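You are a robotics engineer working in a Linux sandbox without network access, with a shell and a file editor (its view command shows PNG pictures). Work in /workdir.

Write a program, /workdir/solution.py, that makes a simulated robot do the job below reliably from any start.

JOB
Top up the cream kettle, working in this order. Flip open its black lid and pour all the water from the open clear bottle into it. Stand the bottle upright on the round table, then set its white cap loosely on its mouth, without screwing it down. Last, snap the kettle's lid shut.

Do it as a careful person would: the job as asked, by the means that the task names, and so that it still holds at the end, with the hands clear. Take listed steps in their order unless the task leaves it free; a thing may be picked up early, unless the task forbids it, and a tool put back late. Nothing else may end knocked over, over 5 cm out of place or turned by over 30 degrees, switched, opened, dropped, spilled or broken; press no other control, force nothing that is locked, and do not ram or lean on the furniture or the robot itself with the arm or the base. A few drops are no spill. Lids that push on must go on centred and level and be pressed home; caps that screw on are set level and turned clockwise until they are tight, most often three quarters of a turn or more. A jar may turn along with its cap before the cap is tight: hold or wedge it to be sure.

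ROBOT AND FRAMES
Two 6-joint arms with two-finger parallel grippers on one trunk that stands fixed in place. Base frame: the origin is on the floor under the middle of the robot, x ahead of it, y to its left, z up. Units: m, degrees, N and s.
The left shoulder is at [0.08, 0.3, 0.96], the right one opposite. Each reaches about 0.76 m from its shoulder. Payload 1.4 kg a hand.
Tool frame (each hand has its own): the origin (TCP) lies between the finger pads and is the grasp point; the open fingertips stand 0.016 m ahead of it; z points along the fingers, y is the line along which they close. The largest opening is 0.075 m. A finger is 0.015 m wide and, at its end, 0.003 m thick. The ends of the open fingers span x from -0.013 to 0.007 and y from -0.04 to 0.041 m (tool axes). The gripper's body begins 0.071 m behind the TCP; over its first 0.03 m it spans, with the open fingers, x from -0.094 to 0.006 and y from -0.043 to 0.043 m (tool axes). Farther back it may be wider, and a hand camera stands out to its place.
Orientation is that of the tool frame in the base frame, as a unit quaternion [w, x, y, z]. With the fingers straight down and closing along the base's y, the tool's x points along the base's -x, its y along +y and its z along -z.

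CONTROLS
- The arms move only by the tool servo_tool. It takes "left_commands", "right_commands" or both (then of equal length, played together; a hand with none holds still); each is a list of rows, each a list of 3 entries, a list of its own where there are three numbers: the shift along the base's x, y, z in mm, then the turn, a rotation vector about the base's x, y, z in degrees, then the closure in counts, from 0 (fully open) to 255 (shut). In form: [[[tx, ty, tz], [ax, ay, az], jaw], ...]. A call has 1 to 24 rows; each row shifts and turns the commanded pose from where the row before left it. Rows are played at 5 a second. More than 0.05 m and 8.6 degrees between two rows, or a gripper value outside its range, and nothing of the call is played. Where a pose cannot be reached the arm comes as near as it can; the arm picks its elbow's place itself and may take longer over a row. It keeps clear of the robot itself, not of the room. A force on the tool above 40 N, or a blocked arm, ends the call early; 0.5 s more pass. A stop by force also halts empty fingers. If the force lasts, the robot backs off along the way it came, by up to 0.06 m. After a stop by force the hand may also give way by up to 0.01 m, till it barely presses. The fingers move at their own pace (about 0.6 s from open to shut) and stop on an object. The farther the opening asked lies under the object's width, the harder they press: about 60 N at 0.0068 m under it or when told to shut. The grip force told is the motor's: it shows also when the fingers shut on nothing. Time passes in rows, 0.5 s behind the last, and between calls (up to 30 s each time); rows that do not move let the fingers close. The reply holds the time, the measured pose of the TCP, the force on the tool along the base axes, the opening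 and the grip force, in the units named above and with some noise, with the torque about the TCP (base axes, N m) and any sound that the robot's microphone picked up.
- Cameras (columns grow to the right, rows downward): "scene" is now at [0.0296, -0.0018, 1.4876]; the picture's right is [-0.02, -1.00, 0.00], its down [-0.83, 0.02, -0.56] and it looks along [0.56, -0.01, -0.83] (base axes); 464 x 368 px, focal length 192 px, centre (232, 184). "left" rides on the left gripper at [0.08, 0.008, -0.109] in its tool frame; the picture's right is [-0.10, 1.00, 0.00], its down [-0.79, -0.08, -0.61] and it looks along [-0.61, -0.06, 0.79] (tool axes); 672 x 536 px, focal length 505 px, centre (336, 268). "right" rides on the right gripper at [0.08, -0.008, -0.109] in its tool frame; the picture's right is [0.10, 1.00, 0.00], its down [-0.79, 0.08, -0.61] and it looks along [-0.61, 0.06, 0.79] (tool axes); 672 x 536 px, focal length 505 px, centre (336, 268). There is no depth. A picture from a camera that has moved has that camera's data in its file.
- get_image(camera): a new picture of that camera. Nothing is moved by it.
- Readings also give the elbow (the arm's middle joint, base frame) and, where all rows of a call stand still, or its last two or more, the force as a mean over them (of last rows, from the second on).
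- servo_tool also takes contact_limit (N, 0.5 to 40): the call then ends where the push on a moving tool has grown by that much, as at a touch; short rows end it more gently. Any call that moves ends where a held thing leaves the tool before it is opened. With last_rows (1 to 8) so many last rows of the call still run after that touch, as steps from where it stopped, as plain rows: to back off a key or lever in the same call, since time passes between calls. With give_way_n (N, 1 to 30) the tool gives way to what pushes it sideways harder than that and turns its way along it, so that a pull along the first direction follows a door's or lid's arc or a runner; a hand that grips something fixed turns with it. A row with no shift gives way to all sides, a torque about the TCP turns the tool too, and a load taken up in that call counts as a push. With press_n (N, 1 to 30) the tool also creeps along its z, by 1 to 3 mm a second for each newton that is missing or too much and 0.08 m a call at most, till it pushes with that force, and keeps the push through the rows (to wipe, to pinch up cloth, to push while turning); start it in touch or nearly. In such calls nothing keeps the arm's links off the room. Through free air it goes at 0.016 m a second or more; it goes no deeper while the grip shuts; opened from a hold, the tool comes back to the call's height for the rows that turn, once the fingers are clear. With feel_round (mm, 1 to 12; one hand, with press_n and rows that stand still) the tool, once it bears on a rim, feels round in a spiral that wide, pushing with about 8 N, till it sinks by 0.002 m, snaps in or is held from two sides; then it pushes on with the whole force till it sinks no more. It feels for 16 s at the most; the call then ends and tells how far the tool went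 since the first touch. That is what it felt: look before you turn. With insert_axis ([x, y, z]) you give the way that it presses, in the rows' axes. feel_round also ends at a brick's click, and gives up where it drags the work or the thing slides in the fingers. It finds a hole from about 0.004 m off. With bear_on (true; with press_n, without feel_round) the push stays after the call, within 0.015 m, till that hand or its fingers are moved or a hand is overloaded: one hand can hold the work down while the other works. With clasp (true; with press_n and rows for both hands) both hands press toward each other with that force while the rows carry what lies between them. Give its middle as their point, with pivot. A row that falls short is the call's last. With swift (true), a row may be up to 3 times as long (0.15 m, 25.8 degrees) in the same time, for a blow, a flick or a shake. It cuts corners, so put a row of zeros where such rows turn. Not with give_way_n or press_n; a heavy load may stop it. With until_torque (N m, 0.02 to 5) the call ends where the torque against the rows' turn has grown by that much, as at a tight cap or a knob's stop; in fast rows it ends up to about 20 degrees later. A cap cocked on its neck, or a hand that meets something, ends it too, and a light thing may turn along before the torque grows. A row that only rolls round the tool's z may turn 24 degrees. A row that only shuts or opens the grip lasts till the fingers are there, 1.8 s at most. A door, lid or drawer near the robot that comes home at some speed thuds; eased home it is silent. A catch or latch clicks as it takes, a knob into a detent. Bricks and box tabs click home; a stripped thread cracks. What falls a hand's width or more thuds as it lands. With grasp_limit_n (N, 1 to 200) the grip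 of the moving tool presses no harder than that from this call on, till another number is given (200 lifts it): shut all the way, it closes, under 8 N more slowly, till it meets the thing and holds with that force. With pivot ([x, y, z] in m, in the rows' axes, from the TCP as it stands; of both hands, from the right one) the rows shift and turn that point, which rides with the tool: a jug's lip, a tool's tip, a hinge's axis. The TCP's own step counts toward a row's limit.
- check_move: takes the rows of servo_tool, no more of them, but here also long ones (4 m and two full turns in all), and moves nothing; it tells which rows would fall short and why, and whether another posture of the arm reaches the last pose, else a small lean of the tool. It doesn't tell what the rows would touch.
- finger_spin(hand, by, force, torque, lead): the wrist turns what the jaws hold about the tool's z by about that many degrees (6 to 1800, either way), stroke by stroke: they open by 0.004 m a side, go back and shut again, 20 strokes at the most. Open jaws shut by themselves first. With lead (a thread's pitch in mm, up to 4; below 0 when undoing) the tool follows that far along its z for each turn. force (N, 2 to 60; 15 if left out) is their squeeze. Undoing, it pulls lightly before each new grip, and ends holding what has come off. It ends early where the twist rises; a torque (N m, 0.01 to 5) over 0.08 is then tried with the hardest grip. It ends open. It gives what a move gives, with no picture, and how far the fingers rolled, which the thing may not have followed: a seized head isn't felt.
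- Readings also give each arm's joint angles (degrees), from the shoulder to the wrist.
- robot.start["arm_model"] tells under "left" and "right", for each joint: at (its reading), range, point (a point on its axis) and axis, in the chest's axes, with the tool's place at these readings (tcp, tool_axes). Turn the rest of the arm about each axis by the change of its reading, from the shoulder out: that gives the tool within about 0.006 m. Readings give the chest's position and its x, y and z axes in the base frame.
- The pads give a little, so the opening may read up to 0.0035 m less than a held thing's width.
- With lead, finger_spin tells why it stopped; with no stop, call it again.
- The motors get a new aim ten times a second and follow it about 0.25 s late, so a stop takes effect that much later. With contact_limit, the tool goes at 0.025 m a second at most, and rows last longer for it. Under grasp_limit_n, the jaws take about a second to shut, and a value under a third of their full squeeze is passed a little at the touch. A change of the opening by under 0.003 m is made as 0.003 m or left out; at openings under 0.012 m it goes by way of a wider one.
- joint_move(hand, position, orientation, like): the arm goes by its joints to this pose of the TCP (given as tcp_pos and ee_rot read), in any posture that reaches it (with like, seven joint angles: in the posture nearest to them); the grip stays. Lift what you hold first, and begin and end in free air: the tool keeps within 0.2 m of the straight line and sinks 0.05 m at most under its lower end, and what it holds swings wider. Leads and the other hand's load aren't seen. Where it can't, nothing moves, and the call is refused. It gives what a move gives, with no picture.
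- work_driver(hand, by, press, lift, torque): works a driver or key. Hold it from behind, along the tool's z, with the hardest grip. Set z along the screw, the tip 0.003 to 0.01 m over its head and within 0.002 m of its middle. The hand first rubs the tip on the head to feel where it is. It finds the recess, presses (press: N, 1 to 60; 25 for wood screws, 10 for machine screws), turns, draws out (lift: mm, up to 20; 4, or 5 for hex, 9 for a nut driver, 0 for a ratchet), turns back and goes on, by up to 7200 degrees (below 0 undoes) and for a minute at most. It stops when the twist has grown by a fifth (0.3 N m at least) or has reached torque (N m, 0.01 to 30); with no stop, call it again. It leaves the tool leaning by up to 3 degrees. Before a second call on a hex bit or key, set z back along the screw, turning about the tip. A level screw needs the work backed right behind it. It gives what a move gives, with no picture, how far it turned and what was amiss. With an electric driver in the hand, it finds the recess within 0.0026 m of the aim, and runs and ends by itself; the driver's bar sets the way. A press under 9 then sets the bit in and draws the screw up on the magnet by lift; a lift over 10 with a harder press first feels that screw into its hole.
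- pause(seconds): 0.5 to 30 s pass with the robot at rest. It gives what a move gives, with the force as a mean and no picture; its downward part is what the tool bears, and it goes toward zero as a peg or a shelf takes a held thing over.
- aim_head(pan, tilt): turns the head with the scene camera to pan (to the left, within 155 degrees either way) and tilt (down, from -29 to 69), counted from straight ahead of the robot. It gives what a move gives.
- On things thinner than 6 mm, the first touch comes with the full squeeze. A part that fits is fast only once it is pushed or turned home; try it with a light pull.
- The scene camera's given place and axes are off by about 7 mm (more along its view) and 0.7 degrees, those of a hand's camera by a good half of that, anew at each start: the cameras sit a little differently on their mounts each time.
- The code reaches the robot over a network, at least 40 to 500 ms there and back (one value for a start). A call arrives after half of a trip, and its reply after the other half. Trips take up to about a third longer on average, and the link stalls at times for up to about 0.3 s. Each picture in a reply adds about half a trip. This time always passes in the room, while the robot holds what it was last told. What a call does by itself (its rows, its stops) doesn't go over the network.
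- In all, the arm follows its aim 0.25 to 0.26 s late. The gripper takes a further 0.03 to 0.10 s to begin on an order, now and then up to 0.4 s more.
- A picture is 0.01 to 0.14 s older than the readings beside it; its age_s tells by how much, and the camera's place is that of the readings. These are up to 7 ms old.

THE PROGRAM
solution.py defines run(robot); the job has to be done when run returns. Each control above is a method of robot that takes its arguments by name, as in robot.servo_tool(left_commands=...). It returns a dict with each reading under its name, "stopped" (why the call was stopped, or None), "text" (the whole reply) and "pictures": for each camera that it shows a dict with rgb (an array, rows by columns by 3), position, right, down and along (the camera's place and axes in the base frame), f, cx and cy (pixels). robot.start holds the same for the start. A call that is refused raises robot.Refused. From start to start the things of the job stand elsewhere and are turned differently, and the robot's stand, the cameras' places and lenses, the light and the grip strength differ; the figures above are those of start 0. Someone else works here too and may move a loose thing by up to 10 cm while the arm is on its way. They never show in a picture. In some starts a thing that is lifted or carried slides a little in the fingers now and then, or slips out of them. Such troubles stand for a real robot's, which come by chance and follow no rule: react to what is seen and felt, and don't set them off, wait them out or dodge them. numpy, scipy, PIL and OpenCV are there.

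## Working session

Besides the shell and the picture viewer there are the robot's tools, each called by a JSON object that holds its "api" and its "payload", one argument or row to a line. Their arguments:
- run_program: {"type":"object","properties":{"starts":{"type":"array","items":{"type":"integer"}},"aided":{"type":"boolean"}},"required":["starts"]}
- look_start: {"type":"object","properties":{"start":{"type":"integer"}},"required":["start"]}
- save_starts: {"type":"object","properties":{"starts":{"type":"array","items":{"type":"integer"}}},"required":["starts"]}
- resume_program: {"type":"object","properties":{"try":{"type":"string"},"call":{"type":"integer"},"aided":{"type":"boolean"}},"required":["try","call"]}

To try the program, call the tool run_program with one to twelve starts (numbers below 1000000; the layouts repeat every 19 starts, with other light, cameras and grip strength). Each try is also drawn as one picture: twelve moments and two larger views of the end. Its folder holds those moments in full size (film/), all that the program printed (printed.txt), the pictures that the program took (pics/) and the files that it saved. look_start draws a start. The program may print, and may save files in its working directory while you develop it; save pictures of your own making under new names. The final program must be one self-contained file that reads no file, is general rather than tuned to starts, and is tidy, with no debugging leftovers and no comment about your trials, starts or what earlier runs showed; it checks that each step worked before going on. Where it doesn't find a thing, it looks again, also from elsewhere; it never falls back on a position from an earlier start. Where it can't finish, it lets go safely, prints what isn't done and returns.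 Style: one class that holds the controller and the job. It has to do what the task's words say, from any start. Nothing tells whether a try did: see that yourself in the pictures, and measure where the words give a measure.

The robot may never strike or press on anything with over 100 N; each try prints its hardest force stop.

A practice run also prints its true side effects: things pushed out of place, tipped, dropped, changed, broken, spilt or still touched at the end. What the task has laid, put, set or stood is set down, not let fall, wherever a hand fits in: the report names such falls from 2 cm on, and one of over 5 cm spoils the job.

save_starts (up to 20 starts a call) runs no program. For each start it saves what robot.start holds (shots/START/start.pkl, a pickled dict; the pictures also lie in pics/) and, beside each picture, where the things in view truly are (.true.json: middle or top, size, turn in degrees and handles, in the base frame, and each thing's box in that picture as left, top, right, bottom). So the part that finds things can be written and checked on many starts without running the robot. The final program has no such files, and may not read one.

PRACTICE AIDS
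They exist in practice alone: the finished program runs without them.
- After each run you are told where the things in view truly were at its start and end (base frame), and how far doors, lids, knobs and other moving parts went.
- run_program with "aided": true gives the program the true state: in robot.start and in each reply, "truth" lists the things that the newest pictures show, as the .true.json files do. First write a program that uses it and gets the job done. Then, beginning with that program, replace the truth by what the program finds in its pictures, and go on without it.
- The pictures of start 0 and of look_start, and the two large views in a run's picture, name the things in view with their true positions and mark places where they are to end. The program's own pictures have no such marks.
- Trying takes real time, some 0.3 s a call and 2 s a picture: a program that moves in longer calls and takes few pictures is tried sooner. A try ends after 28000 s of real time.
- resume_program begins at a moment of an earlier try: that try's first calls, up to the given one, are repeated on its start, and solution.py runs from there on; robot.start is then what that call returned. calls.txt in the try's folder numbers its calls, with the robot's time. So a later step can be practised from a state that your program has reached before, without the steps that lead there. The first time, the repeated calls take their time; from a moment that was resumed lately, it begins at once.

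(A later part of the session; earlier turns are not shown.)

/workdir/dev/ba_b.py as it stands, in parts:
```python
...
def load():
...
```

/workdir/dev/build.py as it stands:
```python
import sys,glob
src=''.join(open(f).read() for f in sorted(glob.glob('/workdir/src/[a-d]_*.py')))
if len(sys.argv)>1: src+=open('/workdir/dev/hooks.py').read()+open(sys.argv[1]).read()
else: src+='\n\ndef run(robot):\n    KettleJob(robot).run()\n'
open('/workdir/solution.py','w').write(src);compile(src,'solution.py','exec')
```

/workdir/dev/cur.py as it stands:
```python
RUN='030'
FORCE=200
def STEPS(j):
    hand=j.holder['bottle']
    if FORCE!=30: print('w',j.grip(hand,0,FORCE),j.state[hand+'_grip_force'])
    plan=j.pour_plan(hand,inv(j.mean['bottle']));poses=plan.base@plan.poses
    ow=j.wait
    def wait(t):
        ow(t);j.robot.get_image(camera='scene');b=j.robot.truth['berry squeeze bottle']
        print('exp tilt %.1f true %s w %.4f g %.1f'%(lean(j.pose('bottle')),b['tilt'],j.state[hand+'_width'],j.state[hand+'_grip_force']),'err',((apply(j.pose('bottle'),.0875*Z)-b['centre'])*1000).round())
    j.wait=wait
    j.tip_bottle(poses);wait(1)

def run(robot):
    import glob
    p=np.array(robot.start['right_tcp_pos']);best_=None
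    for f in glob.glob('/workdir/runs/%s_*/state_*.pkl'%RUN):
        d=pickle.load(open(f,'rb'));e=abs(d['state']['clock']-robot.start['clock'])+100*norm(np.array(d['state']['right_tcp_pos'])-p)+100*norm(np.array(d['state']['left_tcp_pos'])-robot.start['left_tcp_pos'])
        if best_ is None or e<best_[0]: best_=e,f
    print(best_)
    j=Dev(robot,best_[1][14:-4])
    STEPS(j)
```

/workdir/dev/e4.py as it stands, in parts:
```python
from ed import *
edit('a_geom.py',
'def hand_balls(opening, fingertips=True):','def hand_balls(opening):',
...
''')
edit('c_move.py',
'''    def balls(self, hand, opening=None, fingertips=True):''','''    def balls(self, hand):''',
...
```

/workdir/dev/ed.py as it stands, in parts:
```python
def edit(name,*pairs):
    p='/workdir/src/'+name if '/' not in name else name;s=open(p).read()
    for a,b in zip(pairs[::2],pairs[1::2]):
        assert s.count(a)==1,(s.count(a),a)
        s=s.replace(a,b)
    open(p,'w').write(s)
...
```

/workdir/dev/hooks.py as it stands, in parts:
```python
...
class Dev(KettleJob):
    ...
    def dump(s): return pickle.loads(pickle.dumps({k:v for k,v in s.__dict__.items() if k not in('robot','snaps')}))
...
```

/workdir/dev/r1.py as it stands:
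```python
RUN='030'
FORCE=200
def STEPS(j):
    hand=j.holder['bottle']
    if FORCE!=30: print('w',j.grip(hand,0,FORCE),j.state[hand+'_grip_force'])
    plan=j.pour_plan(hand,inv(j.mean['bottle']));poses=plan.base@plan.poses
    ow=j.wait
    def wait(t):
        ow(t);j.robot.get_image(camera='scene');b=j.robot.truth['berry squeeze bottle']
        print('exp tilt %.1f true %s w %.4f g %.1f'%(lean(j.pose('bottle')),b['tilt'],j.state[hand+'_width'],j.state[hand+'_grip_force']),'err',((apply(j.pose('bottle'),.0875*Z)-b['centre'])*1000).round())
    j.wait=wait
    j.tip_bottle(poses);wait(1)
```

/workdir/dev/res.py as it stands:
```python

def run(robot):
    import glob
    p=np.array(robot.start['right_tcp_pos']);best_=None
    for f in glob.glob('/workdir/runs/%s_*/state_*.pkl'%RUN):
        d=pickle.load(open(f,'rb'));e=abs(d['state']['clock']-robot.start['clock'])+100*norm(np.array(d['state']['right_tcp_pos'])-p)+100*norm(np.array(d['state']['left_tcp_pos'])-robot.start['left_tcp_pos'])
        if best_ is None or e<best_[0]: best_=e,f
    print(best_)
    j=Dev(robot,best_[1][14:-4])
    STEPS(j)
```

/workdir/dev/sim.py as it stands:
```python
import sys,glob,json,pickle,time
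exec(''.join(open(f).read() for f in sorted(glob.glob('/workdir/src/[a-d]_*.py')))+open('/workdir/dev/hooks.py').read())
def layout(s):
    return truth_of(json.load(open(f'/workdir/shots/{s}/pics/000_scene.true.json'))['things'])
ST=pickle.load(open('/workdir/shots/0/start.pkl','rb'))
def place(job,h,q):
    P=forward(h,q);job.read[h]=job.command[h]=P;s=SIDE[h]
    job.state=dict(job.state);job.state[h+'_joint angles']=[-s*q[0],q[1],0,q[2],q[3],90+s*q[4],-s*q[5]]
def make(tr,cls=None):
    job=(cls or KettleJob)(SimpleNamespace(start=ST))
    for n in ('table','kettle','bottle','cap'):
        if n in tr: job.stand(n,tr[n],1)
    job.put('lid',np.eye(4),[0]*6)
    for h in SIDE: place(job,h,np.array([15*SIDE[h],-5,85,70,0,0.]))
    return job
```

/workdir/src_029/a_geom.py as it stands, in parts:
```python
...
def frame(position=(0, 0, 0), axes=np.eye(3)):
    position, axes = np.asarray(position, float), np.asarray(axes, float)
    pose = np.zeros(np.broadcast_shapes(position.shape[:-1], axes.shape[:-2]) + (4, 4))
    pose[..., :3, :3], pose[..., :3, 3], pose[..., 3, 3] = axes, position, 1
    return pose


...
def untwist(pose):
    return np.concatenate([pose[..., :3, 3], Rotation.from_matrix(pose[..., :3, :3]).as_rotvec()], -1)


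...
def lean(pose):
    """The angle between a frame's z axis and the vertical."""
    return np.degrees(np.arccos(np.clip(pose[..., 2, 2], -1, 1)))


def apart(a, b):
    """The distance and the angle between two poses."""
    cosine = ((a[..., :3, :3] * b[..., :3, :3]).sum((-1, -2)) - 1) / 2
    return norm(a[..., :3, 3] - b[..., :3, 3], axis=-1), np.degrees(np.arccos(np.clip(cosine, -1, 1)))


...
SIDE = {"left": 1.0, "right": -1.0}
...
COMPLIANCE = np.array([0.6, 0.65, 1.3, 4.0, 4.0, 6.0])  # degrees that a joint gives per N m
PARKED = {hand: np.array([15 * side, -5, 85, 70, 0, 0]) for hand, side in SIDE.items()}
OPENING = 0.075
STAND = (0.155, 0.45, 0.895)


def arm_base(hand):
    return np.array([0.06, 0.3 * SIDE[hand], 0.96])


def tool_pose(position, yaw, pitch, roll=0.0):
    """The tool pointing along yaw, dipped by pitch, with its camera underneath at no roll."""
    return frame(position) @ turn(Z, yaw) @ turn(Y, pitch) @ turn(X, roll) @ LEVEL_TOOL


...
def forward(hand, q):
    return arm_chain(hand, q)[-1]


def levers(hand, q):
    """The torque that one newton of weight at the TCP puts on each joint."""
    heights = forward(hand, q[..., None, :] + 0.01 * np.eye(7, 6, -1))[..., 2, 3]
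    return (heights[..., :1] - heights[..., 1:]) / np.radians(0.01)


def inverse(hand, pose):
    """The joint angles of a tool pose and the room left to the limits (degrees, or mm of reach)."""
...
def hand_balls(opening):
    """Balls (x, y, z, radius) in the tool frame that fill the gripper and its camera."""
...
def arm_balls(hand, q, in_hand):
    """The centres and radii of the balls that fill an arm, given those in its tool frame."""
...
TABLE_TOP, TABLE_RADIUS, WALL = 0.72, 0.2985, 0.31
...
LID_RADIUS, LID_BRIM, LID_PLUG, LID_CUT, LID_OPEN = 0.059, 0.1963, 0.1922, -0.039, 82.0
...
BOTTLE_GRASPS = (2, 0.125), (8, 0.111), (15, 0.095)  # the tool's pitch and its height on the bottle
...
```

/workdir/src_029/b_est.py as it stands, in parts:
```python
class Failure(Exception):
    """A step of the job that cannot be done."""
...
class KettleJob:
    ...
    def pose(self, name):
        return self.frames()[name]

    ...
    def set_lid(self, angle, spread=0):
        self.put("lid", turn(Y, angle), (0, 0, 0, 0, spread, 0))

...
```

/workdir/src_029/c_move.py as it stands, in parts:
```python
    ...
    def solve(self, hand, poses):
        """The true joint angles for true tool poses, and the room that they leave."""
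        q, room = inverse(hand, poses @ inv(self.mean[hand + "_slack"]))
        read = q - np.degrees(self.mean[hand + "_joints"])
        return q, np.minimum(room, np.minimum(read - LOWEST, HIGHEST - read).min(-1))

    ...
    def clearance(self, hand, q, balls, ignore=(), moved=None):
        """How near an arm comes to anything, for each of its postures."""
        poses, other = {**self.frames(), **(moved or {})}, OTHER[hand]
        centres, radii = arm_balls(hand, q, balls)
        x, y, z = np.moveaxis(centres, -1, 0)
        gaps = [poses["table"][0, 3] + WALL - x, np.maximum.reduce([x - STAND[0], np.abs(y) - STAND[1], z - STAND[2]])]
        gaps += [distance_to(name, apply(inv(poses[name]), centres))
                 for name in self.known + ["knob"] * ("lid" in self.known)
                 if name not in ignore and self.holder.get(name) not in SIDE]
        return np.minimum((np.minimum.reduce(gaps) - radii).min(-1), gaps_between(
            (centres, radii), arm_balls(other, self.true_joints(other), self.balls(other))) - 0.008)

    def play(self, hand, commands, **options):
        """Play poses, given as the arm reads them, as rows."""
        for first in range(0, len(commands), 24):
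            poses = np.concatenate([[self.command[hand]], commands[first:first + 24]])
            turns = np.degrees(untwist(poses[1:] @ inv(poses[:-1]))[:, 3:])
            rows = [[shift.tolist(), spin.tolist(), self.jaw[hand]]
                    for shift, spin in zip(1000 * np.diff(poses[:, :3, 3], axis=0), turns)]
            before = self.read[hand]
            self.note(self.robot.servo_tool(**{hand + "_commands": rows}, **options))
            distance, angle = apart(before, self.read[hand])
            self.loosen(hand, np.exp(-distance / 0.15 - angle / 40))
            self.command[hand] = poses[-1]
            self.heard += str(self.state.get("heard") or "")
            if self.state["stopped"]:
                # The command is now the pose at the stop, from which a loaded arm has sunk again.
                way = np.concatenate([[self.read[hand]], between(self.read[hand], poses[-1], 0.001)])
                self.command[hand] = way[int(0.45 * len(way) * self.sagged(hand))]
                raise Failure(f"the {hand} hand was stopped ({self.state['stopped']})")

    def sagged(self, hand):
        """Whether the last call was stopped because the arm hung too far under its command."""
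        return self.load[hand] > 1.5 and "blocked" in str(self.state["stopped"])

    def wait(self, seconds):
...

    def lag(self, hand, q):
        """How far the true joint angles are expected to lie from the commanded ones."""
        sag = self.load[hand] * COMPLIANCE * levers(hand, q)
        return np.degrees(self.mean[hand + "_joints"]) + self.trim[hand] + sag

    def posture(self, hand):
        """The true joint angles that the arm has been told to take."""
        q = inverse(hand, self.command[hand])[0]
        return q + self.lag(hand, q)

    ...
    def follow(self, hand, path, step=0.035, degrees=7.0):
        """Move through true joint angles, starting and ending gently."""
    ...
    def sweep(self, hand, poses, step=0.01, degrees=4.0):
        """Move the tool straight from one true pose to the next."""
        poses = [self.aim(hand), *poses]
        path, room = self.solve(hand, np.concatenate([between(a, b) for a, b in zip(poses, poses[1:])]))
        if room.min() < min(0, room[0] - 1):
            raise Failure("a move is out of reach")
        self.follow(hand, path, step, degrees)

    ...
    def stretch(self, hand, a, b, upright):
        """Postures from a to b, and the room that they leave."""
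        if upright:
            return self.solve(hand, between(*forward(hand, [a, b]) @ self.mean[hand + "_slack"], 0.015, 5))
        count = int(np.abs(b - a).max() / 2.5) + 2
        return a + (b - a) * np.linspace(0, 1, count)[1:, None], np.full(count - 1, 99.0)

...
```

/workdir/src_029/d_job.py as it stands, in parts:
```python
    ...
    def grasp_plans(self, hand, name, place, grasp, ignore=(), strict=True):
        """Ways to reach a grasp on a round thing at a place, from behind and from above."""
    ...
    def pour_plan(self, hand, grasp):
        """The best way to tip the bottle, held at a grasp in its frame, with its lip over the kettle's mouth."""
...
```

{"api": "resume_program", "payload": {
  "try": "030_start38",
  "call": 63,
  "aided": true
}}

```text
start 38: the program ran to its end; ended at 179 s after 38 calls; force stops 0; side effects: berry squeeze is still touched; picture: runs/035_start38/film.png
truly, at the start (base frame, m): kettle lid middle [0.533, 0.156, 0.919], turned to -0.0 degrees (shut 0.0, open 82.0); berry squeeze bottle middle [0.57, -0.023, 0.807], turned -56.0 degrees; kettle middle [0.56, 0.148, 0.818], turned -14.0 degrees; second bistro table top top [0.58, -0.05, 0.72], turned 0.0 degrees; berry squeeze bottle cap middle [0.42, -0.086, 0.745], turned 0.0 degrees; kettle switch middle [0.56, 0.049, 0.742], turned to -0.0 degrees (shut 0.0, open 14.0)
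truly, at the end (base frame, m): kettle lid middle [0.582, 0.143, 0.976], turned to 81.8 degrees (shut 0.0, open 82.0); kettle middle [0.56, 0.148, 0.818], turned -14.0 degrees; berry squeeze bottle cap middle [0.42, -0.086, 0.745], turned 0.0 degrees
truly, parts that move: kettle lid turns from 0 (shut) to 82 (open) degrees: -0 at the start, -0 to 82 on the way, 81.8 at the end; kettle switch turns from 0 (shut) to 14 (open) degrees: -0 at the start, -0 to -0 on the way, 0 at the end
(np.float64(0.06316624790355989), '/workdir/runs/030_start38/state_bring_to_kettle63.pkl')
exp tilt 34.1 true 34 w 0.0601 g 26.0 err [4. 2. 0.]
exp tilt 42.2 true 32 w 0.0572 g 29.7 err [1. 1. 4.]
exp tilt 49.3 true 38 w 0.0572 g 29.6 err [1. 2. 4.]
exp tilt 57.8 true 46 w 0.0572 g 29.8 err [1. 2. 4.]
exp tilt 66.4 true 54 w 0.0572 g 30.1 err [1. 2. 4.]
exp tilt 75.1 true 62 w 0.0572 g 30.0 err [1. 3. 4.]
exp tilt 83.5 true 70 w 0.0572 g 29.7 err [1. 4. 4.]
exp tilt 92.5 true 78 w 0.0572 g 29.5 err [1. 4. 4.]
exp tilt 101.4 true 88 w 0.0572 g 29.0 err [0. 5. 3.]
exp tilt 110.2 true 96 w 0.0569 g 27.6 err [-0.  7.  3.]
exp tilt 118.6 true 104 w 0.0569 g 27.2 err [0. 7. 3.]
exp tilt 118.6 true 104 w 0.0569 g 26.9 err [0. 7. 3.]
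exp tilt 0.3 true 21 w 0.0569 g 26.3 err [-3. -1.  3.]
```

```bash
cd /workdir/dev; sed -i 's/^FORCE=30/FORCE=200/' r1.py; cat r1.py res.py > cur.py; python3 build.py cur.py
```

```text
(no output)
```

{"api": "resume_program", "payload": {
  "try": "030_start38",
  "call": 63,
  "aided": true
}}

```text
start 38: the program ran to its end; ended at 179 s after 39 calls; force stops 0; side effects: berry squeeze is still touched; picture: runs/036_start38/film.png
truly, at the start (base frame, m): kettle lid middle [0.533, 0.156, 0.919], turned to -0.0 degrees (shut 0.0, open 82.0); berry squeeze bottle middle [0.57, -0.023, 0.807], turned -56.0 degrees; kettle middle [0.56, 0.148, 0.818], turned -14.0 degrees; second bistro table top top [0.58, -0.05, 0.72], turned 0.0 degrees; berry squeeze bottle cap middle [0.42, -0.086, 0.745], turned 0.0 degrees; kettle switch middle [0.56, 0.049, 0.742], turned to -0.0 degrees (shut 0.0, open 14.0)
truly, at the end (base frame, m): kettle lid middle [0.582, 0.143, 0.976], turned to 81.8 degrees (shut 0.0, open 82.0); berry squeeze bottle middle [0.473, 0.044, 0.92], turned -17.0 degrees; kettle middle [0.56, 0.148, 0.818], turned -14.0 degrees; berry squeeze bottle cap middle [0.42, -0.086, 0.745], turned 0.0 degrees
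truly, parts that move: kettle lid turns from 0 (shut) to 82 (open) degrees: -0 at the start, -0 to 82 on the way, 81.8 at the end; kettle switch turns from 0 (shut) to 14 (open) degrees: -0 at the start, -0 to -0 on the way, 0 at the end
(np.float64(0.06316624790355989), '/workdir/runs/030_start38/state_bring_to_kettle63.pkl')
w 0.0598 58.5
exp tilt 34.3 true 34 w 0.0598 g 58.5 err [4. 2. 1.]
exp tilt 41.8 true 42 w 0.0598 g 58.8 err [4. 2. 1.]
exp tilt 49.1 true 49 w 0.0598 g 58.1 err [4. 1. 1.]
exp tilt 58.1 true 58 w 0.0598 g 58.8 err [4. 1. 1.]
exp tilt 66.4 true 66 w 0.0598 g 58.5 err [4. 1. 1.]
exp tilt 75.0 true 75 w 0.0598 g 57.9 err [3. 2. 1.]
exp tilt 83.9 true 84 w 0.0594 g 57.7 err [4. 2. 1.]
exp tilt 93.4 true 93 w 0.0590 g 55.6 err [3. 2. 0.]
exp tilt 102.0 true 102 w 0.0590 g 53.8 err [2. 3. 1.]
exp tilt 110.3 true 110 w 0.0590 g 53.7 err [3. 3. 1.]
exp tilt 118.6 true 119 w 0.0590 g 53.2 err [2. 3. 1.]
exp tilt 118.6 true 119 w 0.0590 g 53.5 err [2. 3. 1.]
exp tilt 0.5 true 1 w 0.0590 g 53.5 err [ 1.  0. -1.]
```

```bash
cd /workdir/dev; cat > p1.py <<'EOF'

def run(robot):
    j=KettleJob(robot);rng=np.random.default_rng(0);out=[]
    for hand in SIDE:
        j.sweep(hand, [tool_pose(j.pose(hand)[:3, 3] + [-0.03, 0.04 * SIDE[hand], 0.1], 0, 80)], 0.04, 7)
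        j.follow(hand, j.stretch(hand, j.posture(hand), PARKED[hand], False)[0])
    hand='left';j.known=[];j.mean['table']=frame([.6,0,.72])
    q0=inverse(hand,j.command[hand])[0]
    while len(out)<500:
        q=rng.uniform([-100,-70,60,-85,-75,-100],[60,50,172,85,75,100])
        c,r=arm_balls(hand,q,hand_balls(OPENING));P=forward(hand,q)
        if c[8:,0].min()>.25 or P[0,3]<0.05 or j.clearance(hand,q,hand_balls(OPENING))<0.015 or apart(forward(hand,inverse(hand,P)[0]),P)[0]>1e-4 or abs(inverse(hand,P)[0]-q).max()>1: continue
        path=q0+(q-q0)*np.linspace(0,1,21)[:,None];poses=forward(hand,path)
        turns = np.degrees(untwist(poses[1:] @ inv(poses[:-1]))[:, 3:])
        rows = [[shift.tolist(), spin.tolist(), 0] for shift, spin in zip(1000 * np.diff(poses[:, :3, 3], axis=0), turns)]
        try: t=robot.check_move(left_commands=rows)['text']
        except robot.Refused as e: t='REFUSED '+str(e)
        out.append((path,t))
        if len(out)<8: print(q.round(),t[:400])
    pickle.dump(out,open('probe.pkl','wb'))
EOF
python3 build.py p1.py
```

```text
(no output)
```

{"api": "run_program", "payload": {
  "starts": [4],
  "aided": true
}}

```text
start 4: the program ran to its end; ended at 115 s after 504 calls; force stops 0; side effects: none; picture: runs/037_start4/film.png
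truly, at the start (base frame, m): kettle lid middle [0.476, 0.113, 0.919], turned to -0.0 degrees (shut 0.0, open 82.0); berry squeeze bottle middle [0.462, -0.149, 0.807], turned -76.0 degrees; kettle middle [0.462, 0.088, 0.818], turned -118.0 degrees; second bistro table top top [0.53, -0.05, 0.72], turned 0.0 degrees; berry squeeze bottle cap middle [0.37, -0.204, 0.745], turned 0.0 degrees; kettle switch middle [0.366, 0.112, 0.742], turned to -0.0 degrees (shut 0.0, open 14.0)
truly, at the end (base frame, m): kettle lid middle [0.476, 0.113, 0.919], turned to -0.0 degrees (shut 0.0, open 82.0); berry squeeze bottle middle [0.462, -0.149, 0.807], turned -76.0 degrees; kettle middle [0.462, 0.088, 0.818], turned -118.0 degrees; second bistro table top top [0.53, -0.05, 0.72], turned 0.0 degrees; berry squeeze bottle cap middle [0.37, -0.204, 0.745], turned 0.0 degrees; kettle switch middle [0.366, 0.112, 0.742], turned to -0.0 degrees (shut 0.0, open 14.0)
truly, parts that move: kettle lid turns from 0 (shut) to 82 (open) degrees: -0 at the start, -0 to -0 on the way, -0 at the end; kettle switch turns from 0 (shut) to 14 (open) degrees: -0 at the start, -0 to -0 on the way, -0 at the end
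[ -3.  18. 121.  74.  47. -99.] every row is in reach
[ 37. -66. 142. -55.  54.   8.] every row is in reach
[-52. -19.  63. -64.  26.  29.] every row is in reach
[ 10. -23.  75.  38.   4. -38.] every row is in reach
[ -5. -29. 104.  66. -41.  25.] every row is in reach
[-46. -52. 110.  50. -40. -90.] every row is in reach
[-68.  43. 101. -67.  19.  85.] every row is in reach
```

```bash
cd /workdir/dev; cat > t21.py <<'EOF'
from sim import *
import re,collections
o=pickle.load(open('/workdir/runs/037_start4/probe.pkl','rb'))
print(collections.Counter(re.sub(r'[\d.]+','N',t)[:90] for p,t in o).most_common(8))
def feats(q):
    c,r=arm_balls('left',q,hand_balls(OPENING));c,r=c[6:],r[6:]
    sh=arm_base('left');d=c-sh;own=(np.hypot(np.hypot(d[:,0],d[:,1]),np.maximum(d[:,2],0))-r).min()
    mast=(np.hypot(c[:,0],c[:,1])-r).min()
    return own,mast,(c[2:,0]-r[2:]).min(),c[(np.hypot(c[:,0],c[:,1])-r).argmin()]
for p,t in o:
    if 'every row' not in t:
        i=int(re.findall(r'row[s]? (\d+)',t)[0]);print(p[i].round(),*[np.round(x,3) for x in feats(p[i])],t[:130].replace('\n',' '))
ok=np.array([feats(p[-1])[:3] for p,t in o if 'every' in t]);print(np.sort(ok,0)[:12])
print(feats(np.array([-85,-46.7,138.6,50,51,-9.9])))
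EOF
python3 t21.py
```

```text
[('every row is in reach', 489), ("left hand would fall short: row N (row N: the arm would meet the robot's body; short by N ", 5), ("left hand would fall short: row N, N (row N: the arm would meet the robot's body; short by", 3), ("left hand would fall short: row N, N, N (row N: the arm would meet the robot's body; short", 2), ("left hand would fall short: row N, N, N, N, N (row N: the arm would meet the robot's body;", 1)]
[-82.  10.  61. -54. -12. -24.] 0.394 0.025 0.011 [ 0.04  -0.002  1.533] left hand would fall short: row 20 (row 20: the arm would meet the robot's body; short by 0.035 m and 6.0 degrees; no clear postur
[ 44. -21. 149.  67. -39. -89.] 0.056 0.314 0.114 [0.177 0.277 0.984] left hand would fall short: row 19, 20 (row 19: the arm would meet the robot's body; short by 0.007 m and 6.0 degrees; no clear po
[ 39. -17. 134.  82. -51.  33.] 0.06 0.309 0.053 [0.207 0.234 1.002] left hand would fall short: row 16, 17, 18, 19, 20 (row 16: the arm would meet the robot's body; short by 0.01 m and 4.0 degrees; 
[-68. -28.  79.  13. -18. -92.] 0.354 0.063 -0.054 [0.065 0.011 1.464] left hand would fall short: row 20 (row 20: the arm would meet the robot's body; short by 0.029 m and 6.0 degrees; no clear postur
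[-87. -19. 134.  69.  64. -22.] 0.062 0.05 0.031 [0.073 0.057 1.085] left hand would fall short: row 19, 20 (row 19: the arm would meet the robot's body; short by 0.005 m and 3.0 degrees; no clear po
[ -6. -26. 142.  81.  36.  78.] 0.048 0.287 0.101 [0.152 0.29  1.173] left hand would fall short: row 19, 20 (row 19: the arm would meet the robot's body; short by 0.009 m and 7.0 degrees; no clear po
[ -8. -59. 141.  76.  33.  20.] 0.054 0.266 -0.011 [0.023 0.305 1.181] left hand would fall short: row 20 (row 20: the arm would meet the robot's body; short by 0.006 m and 1.0 degrees; no clear postur
[ 40. -48. 140.  53. -39.  -2.] 0.05 0.272 0.074 [0.066 0.305 1.19 ] left hand would fall short: row 20 (row 20: the arm would meet the robot's body; short by 0.006 m and 1.0 degrees; no clear postur
[-35. -29. 135.  70.  69. -41.] 0.045 0.241 0.085 [0.177 0.218 1.181] left hand would fall short: row 20 (row 20: the arm would meet the robot's body; short by 0.002 m and 4.0 degrees; no clear postur
[ -1. -63. 146.  40. -19.  -4.] 0.035 0.261 0.077 [0.016 0.301 1.161] left hand would fall short: row 18, 19, 20 (row 18: the arm would meet the robot's body; short by 0.012 m and 2.0 degrees; no clea
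[-75. -25.  77.  -8.  37. -80.] 0.357 0.057 0.014 [0.04  0.072 1.515] left hand would fall short: row 18, 19, 20 (row 18: the arm would meet the robot's body; short by 0.021 m and 6.0 degrees; another
[[ 0.059 -0.    -0.052]
 [ 0.065  0.017 -0.048]
 [ 0.067  0.021 -0.039]
 [ 0.069  0.022 -0.039]
 [ 0.07   0.025 -0.038]
 [ 0.07   0.031 -0.037]
 [ 0.073  0.032 -0.035]
 [ 0.074  0.032 -0.035]
 [ 0.076  0.035 -0.034]
 [ 0.076  0.036 -0.032]
 [ 0.078  0.039 -0.027]
 [ 0.079  0.041 -0.025]]
(np.float64(0.0514187551507377), np.float64(0.10537115196130198), np.float64(0.0331559341006672), array([0.075, 0.127, 1.177]))
```

```bash
cd /workdir; cat runs/0*/trace.txt | grep -E '^#[0-9]+ t' | sed -E 's/.* g[0-9.]+ //' | sed -E 's/[0-9.]+/N/g' | cut -c1-230 | sort | uniq -c | sort -rn | head -30
```

```text
   4620   
    206   stops so far: N
     39   stops so far: N, the hardest at N N
     35  click heard: click
     18  ["left joints allow a turn about the tool's z of"] 
      8 stopped in row N (right hand): the arm was blocked; the commanded pose is now the measured one  stops so far: N / stopped in row N (right hand): the arm was blocked; the commanded pose is now the measured one
      5  ["right joints allow a turn about the tool's z of"] 
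      2   right hand out of reach, approached as far as the arm can: row N (row N: joint N at its end (N is at the shoulder); short by N m and N degrees)
      1 stopped in row N (right hand): the held thing left the tool; the commanded pose is now the measured one  stopped in row N (right hand): the held thing left the tool; the commanded pose is now the measured one
      1 stopped in row N (right hand): the force on the tool passed its limit at N N (the readings are from after the stop); the commanded pose is now the measured one  stops so far: N, the hardest at N N / stopped in row N (right hand): 
      1 stopped in row N (right hand): the arm was blocked (hand on something outside); the commanded pose is now the measured one  stops so far: N / stopped in row N (right hand): the arm was blocked (hand on something outside); the comm
      1  click heard: click / stops so far: N
      1  ['left_mean force', 'right_mean force', "left joints allow a turn about the tool's z of"] left_mean force: [-N, N, N] / right_mean force: [N, -N, N]
      1  ['left_mean force', 'right_mean force', "left joints allow a turn about the tool's z of", 'heard'] left_mean force: [-N, N, -N] / right_mean force: [N, -N, N] / heard: click
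```

```bash
cd /workdir/dev; cat > e5.py <<'EOF'
from ed import *
edit('a_geom.py','''STAND = (0.155, 0.45, 0.895)
''','''STAND = (0.155, 0.45, 0.895)  # how far the robot's stand reaches ahead, to the sides and up
MAST_RADIUS, SHOULDER_RADIUS = 0.07, 0.065
''')
edit('c_move.py',
'''        gaps = [poses["table"][0, 3] + WALL - x, np.maximum.reduce([x - STAND[0], np.abs(y) - STAND[1], z - STAND[2]])]
''','''        far_links = np.arange(len(radii)) > 5
        gaps = [poses["table"][0, 3] + WALL - x, np.maximum.reduce([x - STAND[0], np.abs(y) - STAND[1], z - STAND[2]]),
                np.hypot(x, y) - MAST_RADIUS,
                np.where(far_links, norm(centres - arm_base(hand), axis=-1) - SHOULDER_RADIUS, np.inf)]
''',
'''                raise Failure(f"the {hand} hand was stopped ({self.state['stopped']})")
''','''                raise Failure(f"the {hand} hand was stopped ({self.state['stopped']})")
            if "out of reach" in self.state["text"] or np.greater(apart(poses[-1], self.read[hand]), (0.1, 20)).any():
                q = inverse(hand, self.read[hand])[0]
                self.command[hand] = forward(hand, q - self.sag(hand, q))
                raise Failure(f"the {hand} hand has fallen short")
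''',
'''    def lag(self, hand, q):
        """How far the true joint angles are expected to lie from the commanded ones."""
        sag = self.load[hand] * COMPLIANCE * levers(hand, q)
        return np.degrees(self.mean[hand + "_joints"]) + self.trim[hand] + sag
''','''    def sag(self, hand, q):
        """How far the joints give under the weight in the hand."""
        return self.load[hand] * COMPLIANCE * levers(hand, q)

    def lag(self, hand, q):
        """How far the true joint angles are expected to lie from the commanded ones."""
        return np.degrees(self.mean[hand + "_joints"]) + self.trim[hand] + self.sag(hand, q)
''')
EOF
python3 e5.py; cat > t22.py <<'EOF'
from sim import *
for k in range(19):
    tr=layout(k);j=make(tr);j.set_lid(LID_OPEN);o=[]
    for hand,(pitch,height) in product(SIDE,BOTTLE_GRASPS):
        grasp = tool_pose(height * Z, 0, pitch) @ frame(-0.006 * Z)
        for plan in j.grasp_plans(hand,'bottle',j.pose('bottle'),grasp)[:1]:
            p=j.pour_plan(hand,grasp)
            if p:
                T=p.base@p.poses;B=T@inv(grasp);tq=np.abs((np.cross(B[:,:3,2],Z)*T[:,:3,1]).sum(1))[1:4].max()*(height-.05)
                o.append((plan.merit+2*p.merit-10*height,hand,height,p.merit,tq,j.solve(hand,T)[1].min(),lean(B[-1])))
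    o.sort(reverse=True);print(k,*['| %.2f %s h%.3f pour %.2f lever %.3f room %.0f last %.0f'%x for x in o[:2]])
EOF
python3 t22.py
```

```text
0 | 7.40 left h0.095 pour 2.85 lever 0.025 room 20 last 124 | 7.08 left h0.111 pour 2.84 lever 0.028 room 19 last 125
1 | 6.71 right h0.095 pour 2.50 lever 0.019 room 17 last 124 | 6.62 right h0.125 pour 2.74 lever 0.041 room 16 last 122
2 | 6.46 right h0.111 pour 2.55 lever 0.036 room 15 last 121 | 6.39 right h0.095 pour 2.34 lever 0.029 room 16 last 120
3 | 5.47 right h0.125 pour 2.12 lever 0.029 room 11 last 115 | 5.24 right h0.111 pour 1.95 lever 0.019 room 11 last 114
4 | 5.69 left h0.111 pour 2.14 lever 0.050 room 17 last 120 | 5.58 left h0.095 pour 1.94 lever 0.041 room 25 last 118
5 | 6.75 right h0.095 pour 2.56 lever 0.024 room 15 last 120 | 6.58 right h0.111 pour 2.65 lever 0.036 room 17 last 118
6 | 7.44 right h0.095 pour 2.87 lever 0.030 room 27 last 123 | 7.08 right h0.111 pour 2.88 lever 0.039 room 29 last 124
7 | 7.50 right h0.095 pour 2.80 lever 0.029 room 19 last 123 | 7.27 right h0.111 pour 2.82 lever 0.039 room 24 last 124
8 | 5.84 left h0.125 pour 2.40 lever 0.051 room 17 last 124 | 5.61 left h0.111 pour 2.15 lever 0.040 room 16 last 114
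9 | 7.34 right h0.095 pour 2.81 lever 0.030 room 18 last 125 | 7.17 right h0.111 pour 2.91 lever 0.039 room 23 last 126
10 | 6.85 right h0.095 pour 2.57 lever 0.021 room 15 last 116 | 6.82 right h0.111 pour 2.74 lever 0.029 room 16 last 119
11 | 6.43 left h0.095 pour 2.36 lever 0.032 room 15 last 119 | 6.20 left h0.125 pour 2.58 lever 0.031 room 24 last 119
12 | 4.79 right h0.125 pour 1.76 lever 0.033 room 11 last 116 | 4.63 right h0.111 pour 1.52 lever 0.022 room 10 last 114
13 | 7.03 right h0.095 pour 2.59 lever 0.020 room 16 last 118 | 6.49 left h0.095 pour 2.39 lever 0.023 room 15 last 115
14 | 6.00 right h0.095 pour 2.18 lever 0.012 room 15 last 116 | 5.14 right h0.111 pour 1.95 lever 0.044 room 11 last 114
15 | 6.22 left h0.095 pour 2.27 lever 0.031 room 17 last 120 | 6.21 right h0.095 pour 2.25 lever 0.012 room 14 last 118
16 | 7.34 left h0.095 pour 2.84 lever 0.023 room 19 last 121 | 7.00 left h0.111 pour 2.84 lever 0.023 room 17 last 122
17 | 5.92 right h0.095 pour 2.11 lever 0.012 room 17 last 118 | 5.16 right h0.111 pour 1.87 lever 0.020 room 15 last 124
18 | 6.30 right h0.095 pour 2.30 lever 0.012 room 17 last 117 | 6.28 right h0.125 pour 2.59 lever 0.037 room 17 last 116
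```

```bash
cd /workdir; ls; ls dev src; wc -l src/*; cat dev/build.py
```

```text
dev
pics
runs
shots
solution.py
src
src_029
src_ok023
src_ok028
src_old1
src_old2
start0
tab.py
dev:
all.py
am.py
ba.pkl
ba.py
ba2.pkl
ba_b.py
base.py
build.py
cur.py
e1.py
e2.py
e3.py
e4.py
e5.py
e6.py
ed.py
err.pkl
err.py
err2.py
fake.py
fing.py
hold.py
hooks.py
kin.py
kin0.py
mos.py
moved.py
ov.py
p1.py
p2.py
p3.py
p4.py
p5.py
r1.py
replay.py
res.py
sag.py
sim.py
snap.py
t1.py
t10.py
t11.py
t12.py
t13.py
t14.py
t15.py
t16.py
t17.py
t18.py
t19.py
t2.py
t20.py
t21.py
t22.py
t3.py
t4.py
t5.py
t6.py
t7.py
t8.py
t9.py
vis.py
x1.py
x2.py
x3.py
x4.py
x5.py
x6.py
x7.py
x8.py
x9.py

src:
a_geom.py
b_est.py
c_move.py
d_job.py
  414 src/a_geom.py
  394 src/b_est.py
  273 src/c_move.py
  533 src/d_job.py
 1614 total
import sys,glob
src=''.join(open(f).read() for f in sorted(glob.glob('/workdir/src/[a-d]_*.py')))
if len(sys.argv)>1: src+=open('/workdir/dev/hooks.py').read()+open(sys.argv[1]).read()
else: src+='\n\ndef run(robot):\n    KettleJob(robot).run()\n'
open('/workdir/solution.py','w').write(src);compile(src,'solution.py','exec')
```

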